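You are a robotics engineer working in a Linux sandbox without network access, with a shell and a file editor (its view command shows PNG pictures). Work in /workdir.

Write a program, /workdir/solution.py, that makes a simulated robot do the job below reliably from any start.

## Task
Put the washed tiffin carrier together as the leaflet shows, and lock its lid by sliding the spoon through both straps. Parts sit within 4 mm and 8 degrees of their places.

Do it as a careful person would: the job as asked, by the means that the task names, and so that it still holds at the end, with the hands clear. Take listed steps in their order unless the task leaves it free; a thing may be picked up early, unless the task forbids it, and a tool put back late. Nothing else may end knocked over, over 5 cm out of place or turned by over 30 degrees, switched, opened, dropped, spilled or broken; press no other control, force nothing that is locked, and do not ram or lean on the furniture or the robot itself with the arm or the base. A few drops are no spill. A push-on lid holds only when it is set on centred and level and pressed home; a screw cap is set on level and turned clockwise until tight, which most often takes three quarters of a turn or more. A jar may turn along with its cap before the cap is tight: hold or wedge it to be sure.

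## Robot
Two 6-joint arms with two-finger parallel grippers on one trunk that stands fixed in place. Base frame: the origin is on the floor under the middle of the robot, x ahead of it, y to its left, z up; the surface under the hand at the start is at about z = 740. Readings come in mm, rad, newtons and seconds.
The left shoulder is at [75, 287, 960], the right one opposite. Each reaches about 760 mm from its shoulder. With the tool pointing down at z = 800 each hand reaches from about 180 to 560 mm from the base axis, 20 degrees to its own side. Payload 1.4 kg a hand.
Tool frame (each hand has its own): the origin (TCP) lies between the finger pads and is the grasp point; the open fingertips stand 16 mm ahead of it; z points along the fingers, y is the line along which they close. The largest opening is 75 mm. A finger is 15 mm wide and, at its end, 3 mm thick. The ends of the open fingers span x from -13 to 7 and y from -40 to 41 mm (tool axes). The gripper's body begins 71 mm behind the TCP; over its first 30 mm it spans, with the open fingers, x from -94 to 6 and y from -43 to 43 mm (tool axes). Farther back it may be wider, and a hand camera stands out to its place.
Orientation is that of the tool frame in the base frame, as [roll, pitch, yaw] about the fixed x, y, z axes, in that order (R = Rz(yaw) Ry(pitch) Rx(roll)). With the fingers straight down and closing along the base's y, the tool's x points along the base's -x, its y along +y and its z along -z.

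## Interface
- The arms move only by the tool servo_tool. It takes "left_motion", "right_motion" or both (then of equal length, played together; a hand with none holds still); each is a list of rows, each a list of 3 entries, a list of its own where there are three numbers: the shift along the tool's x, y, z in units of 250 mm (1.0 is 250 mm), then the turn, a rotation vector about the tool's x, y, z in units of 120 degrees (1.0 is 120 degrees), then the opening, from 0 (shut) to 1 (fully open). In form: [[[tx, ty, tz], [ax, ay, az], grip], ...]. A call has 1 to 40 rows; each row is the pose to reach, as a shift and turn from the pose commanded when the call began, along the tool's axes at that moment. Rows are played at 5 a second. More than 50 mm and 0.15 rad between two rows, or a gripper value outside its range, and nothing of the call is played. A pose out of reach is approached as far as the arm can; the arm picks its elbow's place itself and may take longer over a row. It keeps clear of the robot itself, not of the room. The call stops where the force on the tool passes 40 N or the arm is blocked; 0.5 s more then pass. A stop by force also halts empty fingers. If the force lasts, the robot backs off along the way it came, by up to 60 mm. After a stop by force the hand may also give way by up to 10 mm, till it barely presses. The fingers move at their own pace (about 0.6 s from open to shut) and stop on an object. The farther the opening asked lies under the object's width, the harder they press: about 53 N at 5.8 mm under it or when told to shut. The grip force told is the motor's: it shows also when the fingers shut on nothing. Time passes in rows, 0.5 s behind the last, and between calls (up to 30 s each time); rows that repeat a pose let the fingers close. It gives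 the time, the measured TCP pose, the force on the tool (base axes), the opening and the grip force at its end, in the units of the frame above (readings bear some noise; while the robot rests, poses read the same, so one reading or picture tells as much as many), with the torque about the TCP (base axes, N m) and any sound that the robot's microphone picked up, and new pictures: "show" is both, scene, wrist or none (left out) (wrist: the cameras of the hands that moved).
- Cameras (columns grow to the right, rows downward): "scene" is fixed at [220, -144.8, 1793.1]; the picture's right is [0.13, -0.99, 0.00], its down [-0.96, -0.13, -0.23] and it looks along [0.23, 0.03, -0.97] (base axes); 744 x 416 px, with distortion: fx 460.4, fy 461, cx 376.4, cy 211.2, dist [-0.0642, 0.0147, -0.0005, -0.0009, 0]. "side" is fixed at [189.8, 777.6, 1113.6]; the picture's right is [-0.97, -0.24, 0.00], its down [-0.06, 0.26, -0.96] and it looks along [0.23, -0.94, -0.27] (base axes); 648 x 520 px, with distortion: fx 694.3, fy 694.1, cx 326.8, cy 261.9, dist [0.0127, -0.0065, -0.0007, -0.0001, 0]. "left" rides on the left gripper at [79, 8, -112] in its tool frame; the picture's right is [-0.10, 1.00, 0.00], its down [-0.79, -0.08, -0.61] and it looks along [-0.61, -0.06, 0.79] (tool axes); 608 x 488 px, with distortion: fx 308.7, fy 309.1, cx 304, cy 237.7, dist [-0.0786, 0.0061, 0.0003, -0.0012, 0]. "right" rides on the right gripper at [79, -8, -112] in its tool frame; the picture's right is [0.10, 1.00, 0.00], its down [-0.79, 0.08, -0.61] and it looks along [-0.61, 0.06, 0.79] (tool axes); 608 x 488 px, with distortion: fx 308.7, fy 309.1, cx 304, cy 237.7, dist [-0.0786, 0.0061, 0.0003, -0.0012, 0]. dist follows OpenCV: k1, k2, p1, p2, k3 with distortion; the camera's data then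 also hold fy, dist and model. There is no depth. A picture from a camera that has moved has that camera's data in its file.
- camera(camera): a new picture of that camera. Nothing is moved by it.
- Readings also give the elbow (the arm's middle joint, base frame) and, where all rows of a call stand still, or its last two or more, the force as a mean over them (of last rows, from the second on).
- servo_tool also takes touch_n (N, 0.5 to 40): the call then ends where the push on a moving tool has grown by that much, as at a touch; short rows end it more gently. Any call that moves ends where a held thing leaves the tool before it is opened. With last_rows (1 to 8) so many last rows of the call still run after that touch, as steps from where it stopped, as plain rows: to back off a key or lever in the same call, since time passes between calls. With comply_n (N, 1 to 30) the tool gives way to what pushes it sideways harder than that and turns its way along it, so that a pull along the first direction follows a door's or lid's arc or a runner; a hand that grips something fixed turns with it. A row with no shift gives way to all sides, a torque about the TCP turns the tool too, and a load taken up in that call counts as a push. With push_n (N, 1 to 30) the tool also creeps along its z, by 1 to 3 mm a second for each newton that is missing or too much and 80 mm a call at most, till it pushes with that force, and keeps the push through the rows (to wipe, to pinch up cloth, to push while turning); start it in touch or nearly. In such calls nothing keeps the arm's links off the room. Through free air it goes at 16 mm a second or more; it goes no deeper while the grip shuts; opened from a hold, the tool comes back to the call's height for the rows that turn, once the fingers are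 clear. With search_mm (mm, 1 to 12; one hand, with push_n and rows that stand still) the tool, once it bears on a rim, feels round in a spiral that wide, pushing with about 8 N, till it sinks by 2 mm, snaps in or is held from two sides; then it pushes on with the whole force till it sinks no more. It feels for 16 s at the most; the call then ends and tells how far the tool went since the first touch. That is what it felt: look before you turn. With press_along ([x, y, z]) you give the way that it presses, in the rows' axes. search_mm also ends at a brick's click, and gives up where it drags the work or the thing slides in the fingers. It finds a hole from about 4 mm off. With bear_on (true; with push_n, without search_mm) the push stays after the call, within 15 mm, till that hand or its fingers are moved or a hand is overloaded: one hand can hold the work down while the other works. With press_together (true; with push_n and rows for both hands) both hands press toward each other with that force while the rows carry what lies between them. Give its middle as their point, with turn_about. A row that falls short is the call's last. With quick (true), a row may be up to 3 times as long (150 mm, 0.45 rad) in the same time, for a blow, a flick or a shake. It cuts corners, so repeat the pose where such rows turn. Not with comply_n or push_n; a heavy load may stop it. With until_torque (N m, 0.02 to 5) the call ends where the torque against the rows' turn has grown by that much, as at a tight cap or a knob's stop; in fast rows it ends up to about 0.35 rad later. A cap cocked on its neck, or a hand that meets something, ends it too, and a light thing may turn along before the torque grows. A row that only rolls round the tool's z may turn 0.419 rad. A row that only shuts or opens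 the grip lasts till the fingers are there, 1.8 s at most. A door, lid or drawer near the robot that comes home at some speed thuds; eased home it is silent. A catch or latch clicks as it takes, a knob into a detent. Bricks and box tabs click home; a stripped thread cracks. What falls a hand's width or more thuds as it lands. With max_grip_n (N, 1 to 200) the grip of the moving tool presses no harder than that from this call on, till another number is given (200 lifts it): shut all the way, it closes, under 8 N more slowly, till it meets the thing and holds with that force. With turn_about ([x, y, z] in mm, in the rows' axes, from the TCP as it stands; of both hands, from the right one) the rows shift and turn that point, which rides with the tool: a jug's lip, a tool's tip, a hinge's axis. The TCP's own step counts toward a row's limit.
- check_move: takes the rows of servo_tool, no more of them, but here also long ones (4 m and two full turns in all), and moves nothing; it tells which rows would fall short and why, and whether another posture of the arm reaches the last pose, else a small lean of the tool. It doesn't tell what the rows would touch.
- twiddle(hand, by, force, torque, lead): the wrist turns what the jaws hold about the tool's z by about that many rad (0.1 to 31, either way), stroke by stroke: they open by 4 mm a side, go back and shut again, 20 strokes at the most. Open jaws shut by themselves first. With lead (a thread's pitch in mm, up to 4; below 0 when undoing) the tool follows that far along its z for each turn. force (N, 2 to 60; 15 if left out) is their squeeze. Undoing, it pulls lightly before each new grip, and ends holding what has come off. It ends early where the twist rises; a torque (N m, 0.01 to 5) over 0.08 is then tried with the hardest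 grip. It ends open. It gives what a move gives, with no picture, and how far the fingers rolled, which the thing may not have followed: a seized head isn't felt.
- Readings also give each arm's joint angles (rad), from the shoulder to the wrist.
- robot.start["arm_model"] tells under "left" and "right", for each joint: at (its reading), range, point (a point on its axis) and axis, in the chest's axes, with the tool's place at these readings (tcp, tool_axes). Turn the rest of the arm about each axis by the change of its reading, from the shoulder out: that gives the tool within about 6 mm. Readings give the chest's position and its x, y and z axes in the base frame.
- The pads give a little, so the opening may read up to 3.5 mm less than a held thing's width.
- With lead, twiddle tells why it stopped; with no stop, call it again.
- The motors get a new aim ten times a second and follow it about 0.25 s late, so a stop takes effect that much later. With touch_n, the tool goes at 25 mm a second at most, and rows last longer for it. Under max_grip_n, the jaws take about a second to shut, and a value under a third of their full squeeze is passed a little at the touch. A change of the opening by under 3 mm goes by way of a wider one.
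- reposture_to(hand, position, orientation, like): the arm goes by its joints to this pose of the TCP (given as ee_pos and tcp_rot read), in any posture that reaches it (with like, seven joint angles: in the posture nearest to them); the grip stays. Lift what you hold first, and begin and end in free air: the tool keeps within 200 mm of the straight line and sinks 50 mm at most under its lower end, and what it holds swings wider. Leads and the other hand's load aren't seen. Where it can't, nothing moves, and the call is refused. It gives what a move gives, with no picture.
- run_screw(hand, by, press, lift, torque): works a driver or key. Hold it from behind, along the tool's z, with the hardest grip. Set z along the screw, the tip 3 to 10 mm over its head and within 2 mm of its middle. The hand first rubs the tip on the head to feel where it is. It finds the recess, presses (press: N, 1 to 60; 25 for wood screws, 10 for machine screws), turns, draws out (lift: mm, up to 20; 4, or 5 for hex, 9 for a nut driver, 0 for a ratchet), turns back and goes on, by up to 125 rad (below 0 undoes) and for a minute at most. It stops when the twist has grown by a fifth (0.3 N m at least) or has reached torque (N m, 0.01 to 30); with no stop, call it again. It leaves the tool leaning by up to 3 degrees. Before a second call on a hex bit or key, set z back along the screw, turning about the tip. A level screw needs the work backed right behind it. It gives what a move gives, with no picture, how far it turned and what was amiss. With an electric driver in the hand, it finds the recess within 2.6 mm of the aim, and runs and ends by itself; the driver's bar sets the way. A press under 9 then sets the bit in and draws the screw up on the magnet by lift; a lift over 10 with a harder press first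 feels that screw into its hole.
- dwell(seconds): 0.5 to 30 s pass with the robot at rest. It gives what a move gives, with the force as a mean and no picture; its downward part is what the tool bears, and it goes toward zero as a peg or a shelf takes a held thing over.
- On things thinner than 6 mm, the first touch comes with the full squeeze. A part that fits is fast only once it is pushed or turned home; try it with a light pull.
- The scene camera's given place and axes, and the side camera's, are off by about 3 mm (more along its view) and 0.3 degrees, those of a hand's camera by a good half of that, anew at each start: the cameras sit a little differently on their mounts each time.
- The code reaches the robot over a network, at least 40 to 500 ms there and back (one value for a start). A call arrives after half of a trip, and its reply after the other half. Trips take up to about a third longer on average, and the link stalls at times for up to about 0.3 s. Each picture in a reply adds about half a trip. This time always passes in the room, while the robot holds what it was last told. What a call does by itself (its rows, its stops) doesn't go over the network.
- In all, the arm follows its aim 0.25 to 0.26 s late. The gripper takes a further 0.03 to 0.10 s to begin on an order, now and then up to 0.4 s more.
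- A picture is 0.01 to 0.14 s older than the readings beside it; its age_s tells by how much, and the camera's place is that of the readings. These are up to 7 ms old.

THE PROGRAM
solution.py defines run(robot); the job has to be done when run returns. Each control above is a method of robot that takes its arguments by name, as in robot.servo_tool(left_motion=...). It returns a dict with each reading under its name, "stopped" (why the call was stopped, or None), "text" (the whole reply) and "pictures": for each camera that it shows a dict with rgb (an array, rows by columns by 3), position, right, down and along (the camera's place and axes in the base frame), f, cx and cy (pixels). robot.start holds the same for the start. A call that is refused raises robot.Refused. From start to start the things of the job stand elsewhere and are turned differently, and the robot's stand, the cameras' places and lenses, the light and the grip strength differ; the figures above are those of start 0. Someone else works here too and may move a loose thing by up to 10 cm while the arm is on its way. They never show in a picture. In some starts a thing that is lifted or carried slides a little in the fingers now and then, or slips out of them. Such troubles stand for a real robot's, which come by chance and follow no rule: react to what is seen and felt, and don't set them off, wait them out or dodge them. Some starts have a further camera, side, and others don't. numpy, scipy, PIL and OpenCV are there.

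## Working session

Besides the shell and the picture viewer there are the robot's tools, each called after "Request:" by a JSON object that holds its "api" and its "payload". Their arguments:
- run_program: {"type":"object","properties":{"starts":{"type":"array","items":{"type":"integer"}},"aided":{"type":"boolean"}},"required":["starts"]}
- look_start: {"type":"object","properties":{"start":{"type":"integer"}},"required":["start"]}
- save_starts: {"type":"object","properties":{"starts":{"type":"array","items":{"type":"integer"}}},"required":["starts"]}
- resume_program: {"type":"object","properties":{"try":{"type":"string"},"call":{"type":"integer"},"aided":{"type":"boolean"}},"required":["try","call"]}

Start 0 reads:
t: 0.0
left_ee_pos: [261.7, 80.4, 1013.0]
left_tcp_rot: [3.119, -0.005, 3.133]
left_force: [-0.1, -0.6, -1.2]
left_torque: [-0.01, 0.0, 0.04]
left_grip_width: 74.9
left_grasp_force: 0.2
left_joint angles: [0.737, 0.25, 0.0, 1.414, 1.497, 1.583, 0.728]
left_elbow: [123.0, 243.1, 1216.1]
right_ee_pos: [295.1, -155.5, 972.8]
right_tcp_rot: [3.128, -0.004, -3.134]
right_force: [0.6, 0.2, 0.4]
right_torque: [-0.01, 0.03, 0.02]
right_grip_width: 74.9
right_grasp_force: 0.0
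right_joint angles: [0.471, 0.159, 0.0, 1.682, 1.297, 1.555, 0.464]
right_elbow: [115.0, -272.2, 1220.9]
chest position: [-0.0, -0.0, 960.1]
chest axes: [[1.0, -0.0002, 0.0], [0.0002, 1.0, 0.0], [0.0, 0.0, 1.0]]
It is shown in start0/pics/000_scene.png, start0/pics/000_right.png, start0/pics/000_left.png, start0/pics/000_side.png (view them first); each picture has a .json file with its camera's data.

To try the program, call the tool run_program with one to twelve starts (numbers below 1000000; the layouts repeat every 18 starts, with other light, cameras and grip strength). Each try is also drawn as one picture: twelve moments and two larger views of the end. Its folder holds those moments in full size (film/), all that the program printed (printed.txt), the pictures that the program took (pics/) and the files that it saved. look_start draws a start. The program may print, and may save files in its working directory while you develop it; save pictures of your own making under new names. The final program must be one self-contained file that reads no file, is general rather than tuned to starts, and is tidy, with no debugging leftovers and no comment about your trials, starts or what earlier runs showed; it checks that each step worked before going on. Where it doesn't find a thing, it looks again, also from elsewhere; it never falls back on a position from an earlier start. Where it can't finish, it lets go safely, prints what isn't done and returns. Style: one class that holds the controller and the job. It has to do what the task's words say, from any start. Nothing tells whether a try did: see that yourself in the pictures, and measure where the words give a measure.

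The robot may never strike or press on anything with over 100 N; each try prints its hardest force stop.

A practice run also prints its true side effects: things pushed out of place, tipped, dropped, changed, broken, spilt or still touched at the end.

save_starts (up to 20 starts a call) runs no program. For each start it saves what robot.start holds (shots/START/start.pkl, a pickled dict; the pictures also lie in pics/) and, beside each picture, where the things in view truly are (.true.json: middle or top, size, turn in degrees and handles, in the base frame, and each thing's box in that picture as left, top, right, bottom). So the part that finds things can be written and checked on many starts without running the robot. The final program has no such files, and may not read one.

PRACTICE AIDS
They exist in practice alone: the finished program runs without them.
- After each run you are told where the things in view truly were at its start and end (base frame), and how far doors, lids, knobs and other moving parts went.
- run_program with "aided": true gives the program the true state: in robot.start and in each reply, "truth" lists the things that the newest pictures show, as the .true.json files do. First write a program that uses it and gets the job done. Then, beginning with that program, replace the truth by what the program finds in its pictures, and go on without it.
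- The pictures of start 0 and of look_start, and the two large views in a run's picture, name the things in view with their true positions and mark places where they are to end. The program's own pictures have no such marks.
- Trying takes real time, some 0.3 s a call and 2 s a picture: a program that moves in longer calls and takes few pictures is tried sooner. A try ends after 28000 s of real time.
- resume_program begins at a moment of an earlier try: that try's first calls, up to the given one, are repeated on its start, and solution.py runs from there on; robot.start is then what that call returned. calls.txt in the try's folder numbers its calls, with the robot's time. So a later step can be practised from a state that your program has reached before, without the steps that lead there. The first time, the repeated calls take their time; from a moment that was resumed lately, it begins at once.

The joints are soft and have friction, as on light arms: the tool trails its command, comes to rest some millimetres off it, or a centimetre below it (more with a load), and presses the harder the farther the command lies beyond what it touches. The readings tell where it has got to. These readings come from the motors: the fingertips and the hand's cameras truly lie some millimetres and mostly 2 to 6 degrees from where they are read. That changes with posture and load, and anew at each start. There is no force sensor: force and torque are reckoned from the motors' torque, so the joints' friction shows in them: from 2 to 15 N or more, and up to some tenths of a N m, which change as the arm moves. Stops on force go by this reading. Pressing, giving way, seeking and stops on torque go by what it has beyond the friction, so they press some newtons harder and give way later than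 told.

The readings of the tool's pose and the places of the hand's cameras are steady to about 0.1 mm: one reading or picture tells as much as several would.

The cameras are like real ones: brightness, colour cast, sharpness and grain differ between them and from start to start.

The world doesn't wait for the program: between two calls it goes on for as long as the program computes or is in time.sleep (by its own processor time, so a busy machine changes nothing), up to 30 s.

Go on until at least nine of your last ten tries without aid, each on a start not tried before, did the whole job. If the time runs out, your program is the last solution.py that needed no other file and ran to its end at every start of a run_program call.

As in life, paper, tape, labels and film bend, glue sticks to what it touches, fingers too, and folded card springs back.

```bash
cd /workdir && ls -laR . | head -50 && cat start0/pics/*.json; nproc; free -g; python3 -V; pip list 2>/dev/null
```

```text
.:
total 16
drwxr-xr-x  4 agent agent 4096 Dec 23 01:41 .
drwxr-xr-x 22 root  root  4096 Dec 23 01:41 ..
drwxr-xr-x  2 agent agent 4096 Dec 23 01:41 pics
drwxr-xr-x  3 agent agent 4096 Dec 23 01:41 start0

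./pics:
total 8
drwxr-xr-x 2 agent agent 4096 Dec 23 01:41 .
drwxr-xr-x 4 agent agent 4096 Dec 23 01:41 ..

./start0:
total 12
drwxr-xr-x 3 agent agent 4096 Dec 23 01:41 .
drwxr-xr-x 4 agent agent 4096 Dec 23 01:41 ..
drwxr-xr-x 2 agent agent 4096 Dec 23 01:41 pics

./start0/pics:
total 1796
drwxr-xr-x 2 agent agent   4096 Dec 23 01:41 .
drwxr-xr-x 3 agent agent   4096 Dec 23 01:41 ..
-rw-r--r-- 1 agent agent    274 Jan  1  1970 000_left.json
-rw-r--r-- 1 agent agent 397384 Jan  1  1970 000_left.png
-rw-r--r-- 1 agent agent    274 Jan  1  1970 000_right.json
-rw-r--r-- 1 agent agent 402319 Jan  1  1970 000_right.png
-rw-r--r-- 1 agent agent    277 Jan  1  1970 000_scene.json
-rw-r--r-- 1 agent agent 512589 Jan  1  1970 000_scene.png
-rw-r--r-- 1 agent agent    276 Jan  1  1970 000_side.json
-rw-r--r-- 1 agent agent 490714 Jan  1  1970 000_side.png
{"position": [183.8, 85.2, 1126.0], "right": [0.108, 0.9939, 0.0191], "down": [0.7895, -0.0974, 0.6059], "along": [0.6042, -0.0503, -0.7952], "f": 308.7, "cx": 304.0, "cy": 237.7, "fy": 309.1, "dist": [-0.0786, 0.0061, 0.0003, -0.0012, 0], "model": "radial", "age_s": 0.072}{"position": [216.4, -165.7, 1085.7], "right": [-0.1038, 0.9946, 0.0128], "down": [0.7889, 0.0744, 0.61], "along": [0.6057, 0.0734, -0.7923], "f": 308.7, "cx": 304.0, "cy": 237.7, "fy": 309.1, "dist": [-0.0786, 0.0061, 0.0003, -0.0012, 0], "model": "radial", "age_s": 0.084}{"position": [220.0, -144.8, 1793.1], "right": [0.1303, -0.9915, 0.0], "down": [-0.9645, -0.1268, -0.2315], "along": [0.2295, 0.0302, -0.9728], "f": 460.4, "cx": 376.4, "cy": 211.2, "fy": 461.0, "dist": [-0.0642, 0.0147, -0.0005, -0.0009, 0], "model": "radial", "age_s": 0.081}{"position": [189.8, 777.6, 1113.6], "right": [-0.9718, -0.236, 0.0], "down": [-0.0631, 0.2598, -0.9636], "along": [0.2274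, -0.9364, -0.2673], "f": 694.3, "cx": 326.8, "cy": 261.9, "fy": 694.1, "dist": [0.0127, -0.0065, -0.0007, -0.0001, 0], "model": "radial", "age_s": 0.077}2
               total        used        free      shared  buff/cache   available
Mem:               3           0           3           0           0           3
Swap:              0           0           0
Python 3.13.15
```

View /workdir/start0/pics/000_scene.png

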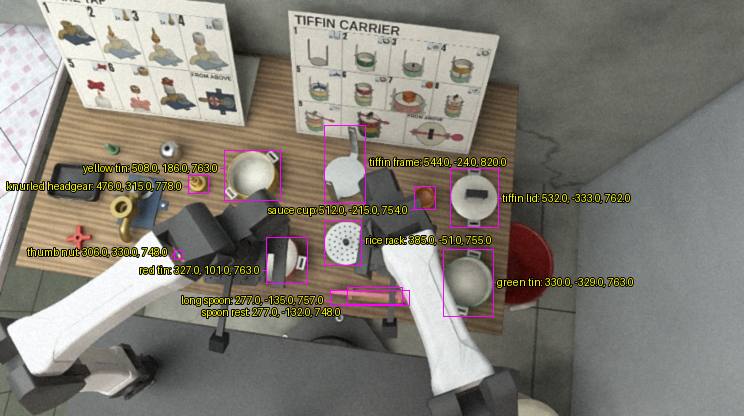

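View /workdir/start0/pics/000_right.png

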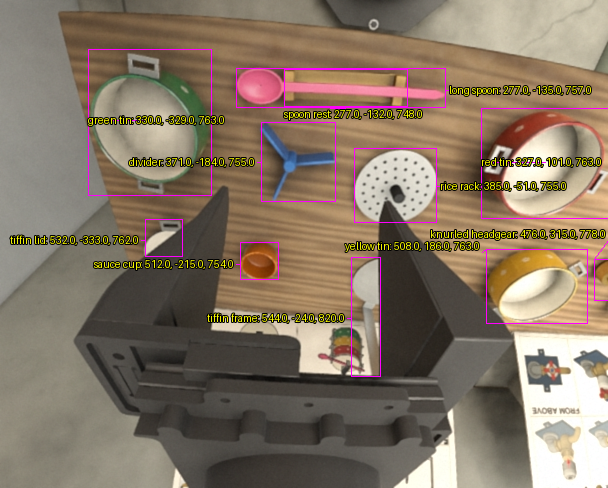

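View /workdir/start0/pics/000_left.png

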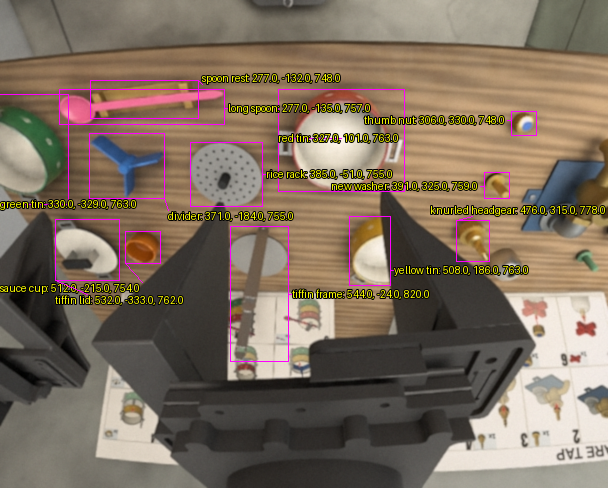

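View /workdir/start0/pics/000_side.png

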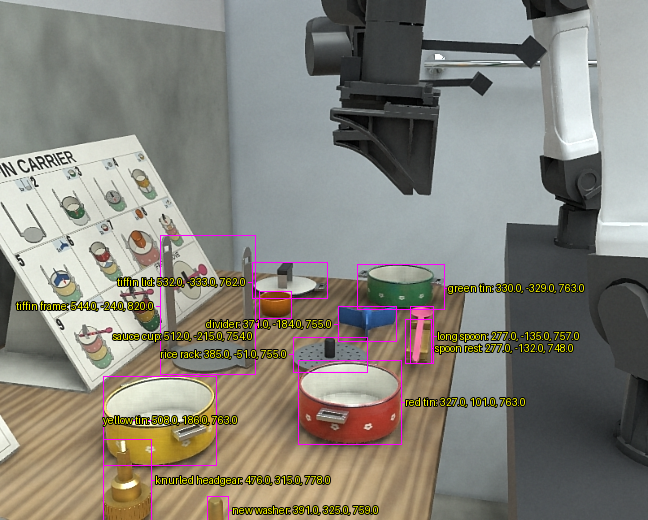

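Request:
{"api": "save_starts", "payload": {"starts": [0,1,2,3,4,5,6,7,8,9,10,11,12,13,14,15,16,17]}}

```text
shots/0: start.pkl, pics/000_scene.true.json, pics/000_right.true.json, pics/000_left.true.json, pics/000_side.true.json
shots/1: start.pkl, pics/000_scene.true.json, pics/000_right.true.json, pics/000_left.true.json, pics/000_side.true.json
shots/2: start.pkl, pics/000_scene.true.json, pics/000_right.true.json, pics/000_left.true.json, pics/000_side.true.json
shots/3: start.pkl, pics/000_scene.true.json, pics/000_right.true.json, pics/000_left.true.json, pics/000_side.true.json
shots/4: start.pkl, pics/000_scene.true.json, pics/000_right.true.json, pics/000_left.true.json, pics/000_side.true.json
shots/5: start.pkl, pics/000_scene.true.json, pics/000_right.true.json, pics/000_left.true.json, pics/000_side.true.json
shots/6: start.pkl, pics/000_scene.true.json, pics/000_right.true.json, pics/000_left.true.json, pics/000_side.true.json
shots/7: start.pkl, pics/000_scene.true.json, pics/000_right.true.json, pics/000_left.true.json, pics/000_side.true.json
shots/8: start.pkl, pics/000_scene.true.json, pics/000_right.true.json, pics/000_left.true.json, pics/000_side.true.json
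shots/9: start.pkl, pics/000_scene.true.json, pics/000_right.true.json, pics/000_left.true.json, pics/000_side.true.json
shots/10: start.pkl, pics/000_scene.true.json, pics/000_right.true.json, pics/000_left.true.json, pics/000_side.true.json
shots/11: start.pkl, pics/000_scene.true.json, pics/000_right.true.json, pics/000_left.true.json, pics/000_side.true.json
shots/12: start.pkl, pics/000_scene.true.json, pics/000_right.true.json, pics/000_left.true.json, pics/000_side.true.json
shots/13: start.pkl, pics/000_scene.true.json, pics/000_right.true.json, pics/000_left.true.json, pics/000_side.true.json
shots/14: start.pkl, pics/000_scene.true.json, pics/000_right.true.json, pics/000_left.true.json, pics/000_side.true.json
shots/15: start.pkl, pics/000_scene.true.json, pics/000_right.true.json, pics/000_left.true.json, pics/000_side.true.json
shots/16: start.pkl, pics/000_scene.true.json, pics/000_right.true.json, pics/000_left.true.json, pics/000_side.true.json
shots/17: start.pkl, pics/000_scene.true.json, pics/000_right.true.json, pics/000_left.true.json, pics/000_side.true.json
```

```bash
cd /workdir && ls shots/0/pics && cat shots/0/pics/000_scene.true.json && python3 -c "
import pickle
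d=pickle.load(open('shots/0/start.pkl','rb'))
for k,v in d.items():
    if k=='pictures':
        for c,p in v.items(): print(c,{a:(b if a!='rgb' else b.shape) for a,b in p.items()})
    else: print(k,':',v)
"; python3 -c "
import numpy, scipy, cv2, PIL; print(numpy.__version__, scipy.__version__, cv2.__version__, PIL.__version__)
import matplotlib"; which gcc g++ cc
```

```text
000_left.json
000_left.png
000_left.true.json
000_right.json
000_right.png
000_right.true.json
000_scene.json
000_scene.png
000_scene.true.json
000_side.json
000_side.png
000_side.true.json
{"time_s": 0.0, "things": [{"name": "tiffin frame", "centre": [544.0, -24.0, 820.0], "size": [130.0, 100.0, 161.0], "yaw": 166.0, "tilt": 0, "foot_top_z": [740.0, 901.0], "box": [324, 125, 365, 203]}, {"name": "green tin", "centre": [330.0, -329.0, 763.0], "size": [143.0, 111.0, 46.0], "yaw": -8.0, "tilt": 0, "foot_top_z": [740.0, 786.0], "box": [443, 249, 493, 316]}, {"name": "yellow tin", "centre": [508.0, 186.0, 763.0], "size": [143.0, 111.0, 46.0], "yaw": 142.0, "tilt": 0, "foot_top_z": [740.0, 786.0], "box": [224, 150, 280, 200]}, {"name": "red tin", "centre": [327.0, 101.0, 763.0], "size": [143.0, 111.0, 46.0], "yaw": 86.0, "tilt": 0, "foot_top_z": [740.0, 786.0], "box": [266, 237, 307, 283]}, {"name": "rice rack", "centre": [385.0, -51.0, 755.0], "size": [99.0, 99.0, 31.0], "yaw": -166.0, "tilt": 0, "foot_top_z": [740.0, 771.0], "box": [324, 221, 361, 265]}, {"name": "divider", "centre": [371.0, -184.0, 755.0], "size": [76.0, 87.0, 31.0], "yaw": -19.0, "tilt": 0, "foot_top_z": [740.0, 771.0]}, {"name": "sauce cup", "centre": [512.0, -215.0, 754.0], "size": [50.0, 49.0, 28.0], "yaw": 177.0, "tilt": 0, "foot_top_z": [740.0, 768.0], "box": [414, 186, 435, 209]}, {"name": "tiffin lid", "centre": [532.0, -333.0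, 762.0], "size": [143.0, 110.0, 44.0], "yaw": 4.0, "tilt": 0, "foot_top_z": [740.0, 784.0], "box": [450, 168, 498, 227]}, {"name": "long spoon", "centre": [277.0, -135.0, 757.0], "size": [206.0, 33.0, 8.0], "yaw": -87.0, "tilt": 0, "foot_top_z": [753.0, 761.0], "box": [330, 290, 409, 305]}, {"name": "spoon rest", "centre": [277.0, -132.0, 748.0], "size": [120.0, 28.0, 16.0], "yaw": -87.0, "tilt": 0, "foot_top_z": [740.0, 756.0], "box": [347, 287, 402, 304]}, {"name": "thumb nut", "centre": [306.0, 330.0, 748.0], "size": [23.0, 23.0, 16.0], "yaw": -90.0, "tilt": 0, "foot_top_z": [740.0, 756.0], "box": [174, 250, 182, 259]}, {"name": "new washer", "centre": [391.0, 325.0, 759.0], "size": [25.0, 25.0, 39.0], "yaw": -90.0, "tilt": 0, "foot_top_z": [740.0, 779.0]}, {"name": "knurled headgear", "centre": [476.0, 315.0, 778.0], "size": [38.0, 38.0, 76.0], "yaw": -90.0, "tilt": 0, "foot_top_z": [740.0, 815.0], "box": [188, 175, 208, 193]}]}stopped : None
text : t: 0.0
left_ee_pos: [261.7, 80.4, 1013.0]
left_tcp_rot: [3.119, -0.005, 3.133]
left_force: [-0.1, -0.6, -1.2]
left_torque: [-0.01, 0.0, 0.04]
left_grip_width: 74.9
left_grasp_force: 0.2
left_joint angles: [0.737, 0.25, 0.0, 1.414, 1.497, 1.583, 0.728]
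left_elbow: [123.0, 243.1, 1216.1]
right_ee_pos: [295.1, -155.5, 972.8]
right_tcp_rot: [3.128, -0.004, -3.134]
right_force: [0.6, 0.2, 0.4]
right_torque: [-0.01, 0.03, 0.02]
right_grip_width: 74.9
right_grasp_force: 0.0
right_joint angles: [0.471, 0.159, 0.0, 1.682, 1.297, 1.555, 0.464]
right_elbow: [115.0, -272.2, 1220.9]
chest position: [-0.0, -0.0, 960.1]
chest axes: [[1.0, -0.0002, 0.0], [0.0002, 1.0, 0.0], [0.0, 0.0, 1.0]]
t : 0.0
left_ee_pos : [261.7, 80.4, 1013.0]
left_tcp_rot : [3.119, -0.005, 3.133]
left_force : [-0.1, -0.6, -1.2]
left_torque : [-0.01, 0.0, 0.04]
left_grip_width : 74.9
left_grasp_force : 0.2
left_joint angles : [0.737, 0.25, 0.0, 1.414, 1.497, 1.583, 0.728]
left_elbow : [123.0, 243.1, 1216.1]
right_ee_pos : [295.1, -155.5, 972.8]
right_tcp_rot : [3.128, -0.004, -3.134]
right_force : [0.6, 0.2, 0.4]
right_torque : [-0.01, 0.03, 0.02]
right_grip_width : 74.9
right_grasp_force : 0.0
right_joint angles : [0.471, 0.159, 0.0, 1.682, 1.297, 1.555, 0.464]
right_elbow : [115.0, -272.2, 1220.9]
chest position : [-0.0, -0.0, 960.1]
chest axes : [[1.0, -0.0002, 0.0], [0.0002, 1.0, 0.0], [0.0, 0.0, 1.0]]
scene {'position': array([ 220. , -144.8, 1793.1]), 'right': array([ 0.1303, -0.9915,  0.    ]), 'down': array([-0.9645, -0.1268, -0.2315]), 'along': array([ 0.2295,  0.0302, -0.9728]), 'f': 460.4, 'cx': 376.4, 'cy': 211.2, 'fy': 461.0, 'dist': array([-0.0642,  0.0147, -0.0005, -0.0009,  0.    ]), 'model': 'radial', 'age_s': 0.081, 'rgb': (416, 744, 3)}
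right {'position': array([ 216.4, -165.7, 1085.7]), 'right': array([-0.1038,  0.9946,  0.0128]), 'down': array([0.7889, 0.0744, 0.61  ]), 'along': array([ 0.6057,  0.0734, -0.7923]), 'f': 308.7, 'cx': 304.0, 'cy': 237.7, 'fy': 309.1, 'dist': array([-0.0786,  0.0061,  0.0003, -0.0012,  0.    ]), 'model': 'radial', 'age_s': 0.084, 'rgb': (488, 608, 3)}
left {'position': array([ 183.8,   85.2, 1126. ]), 'right': array([0.108 , 0.9939, 0.0191]), 'down': array([ 0.7895, -0.0974,  0.6059]), 'along': array([ 0.6042, -0.0503, -0.7952]), 'f': 308.7, 'cx': 304.0, 'cy': 237.7, 'fy': 309.1, 'dist': array([-0.0786,  0.0061,  0.0003, -0.0012,  0.    ]), 'model': 'radial', 'age_s': 0.072, 'rgb': (488, 608, 3)}
side {'position': array([ 189.8,  777.6, 1113.6]), 'right': array([-0.9718, -0.236 ,  0.    ]), 'down': array([-0.0631,  0.2598, -0.9636]), 'along': array([ 0.2274, -0.9364, -0.2673]), 'f': 694.3, 'cx': 326.8, 'cy': 261.9, 'fy': 694.1, 'dist': array([ 0.0127, -0.0065, -0.0007, -0.0001,  0.    ]), 'model': 'radial', 'age_s': 0.077, 'rgb': (520, 648, 3)}
arm_model : {'left': {'at': [0.73618, 0.24888, 0.0, 1.41424, 1.49732, 1.58336, 0.7271], 'range': [[-2.58309, 3.01942], [-1.53589, 2.05949], [0.0, 0.0], [0.03491, 3.05433], [-1.53589, 1.53589], [0.03491, 3.10669], [-2.05949, 2.05949]], 'point': [[60.0, 300.0, -40.9], [74.8, 286.6, 0.0], [74.8, 286.6, 0.0], [123.0, 242.9, 255.9], [307.9, 75.4, 293.0], [336.1, 49.8, 218.3], [306.7, 77.1, 183.8]], 'axis': [[0.0, 0.0, -1.0], [0.6714, 0.7411, 0.0], [0.0, 0.0, 0.0], [0.6714, 0.7411, 0.0], [0.6714, 0.7411, 0.0], [0.7409, -0.6713, -0.0188], [0.0055, -0.0219, 0.9997]], 'slides': [False, False, False, False, False, False, False], 'tcp': [262.0, 80.4, 53.1], 'tool_axes': [[-0.9999, 0.0091, 0.0057], [0.0092, 0.9997, 0.0219], [-0.0055, 0.0219, -0.9997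]]}, 'right': {'at': [0.47106, 0.15848, 0.0, 1.68337, 1.29643, 1.55596, 0.46338], 'range': [[-2.58309, 3.01942], [-1.53589, 2.05949], [0.0, 0.0], [0.03491, 3.05433], [-1.53589, 1.53589], [0.03491, 3.10669], [-2.05949, 2.05949]], 'point': [[60.0, -300.0, -40.9], [77.8, -290.9, 0.0], [77.8, -290.9, 0.0], [114.9, -272.0, 260.7], [339.6, -157.6, 252.9], [375.0, -139.6, 179.0], [339.7, -157.0, 143.6]], 'axis': [[0.0, 0.0, 1.0], [-0.4538, 0.8911, 0.0], [0.0, 0.0, 0.0], [-0.4538, 0.8911, 0.0], [-0.4538, 0.8911, 0.0], [-0.8911, -0.4538, -0.0033], [-0.0038, 0.0148, -0.9999]], 'slides': [False, False, False, False, False, False, False], 'tcp': [295.2, -155.4, 12.8], 'tool_axes': [[-1.0, -0.0077, 0.0037], [-0.0076, 0.9999, 0.0148], [-0.0038, 0.0148, -0.9999]]}}
2.3.5 1.16.1 4.12.0 12.3.0Traceback (most recent call last):
  File "<string>", line 3, in <module>
    import matplotlib
ModuleNotFoundError: No module named 'matplotlib'
which: no gcc in (/usr/local/sbin:/usr/local/bin:/usr/sbin:/usr/bin:/sbin:/bin)
which: no g++ in (/usr/local/sbin:/usr/local/bin:/usr/sbin:/usr/bin:/sbin:/bin)
which: no cc in (/usr/local/sbin:/usr/local/bin:/usr/sbin:/usr/bin:/sbin:/bin)
```

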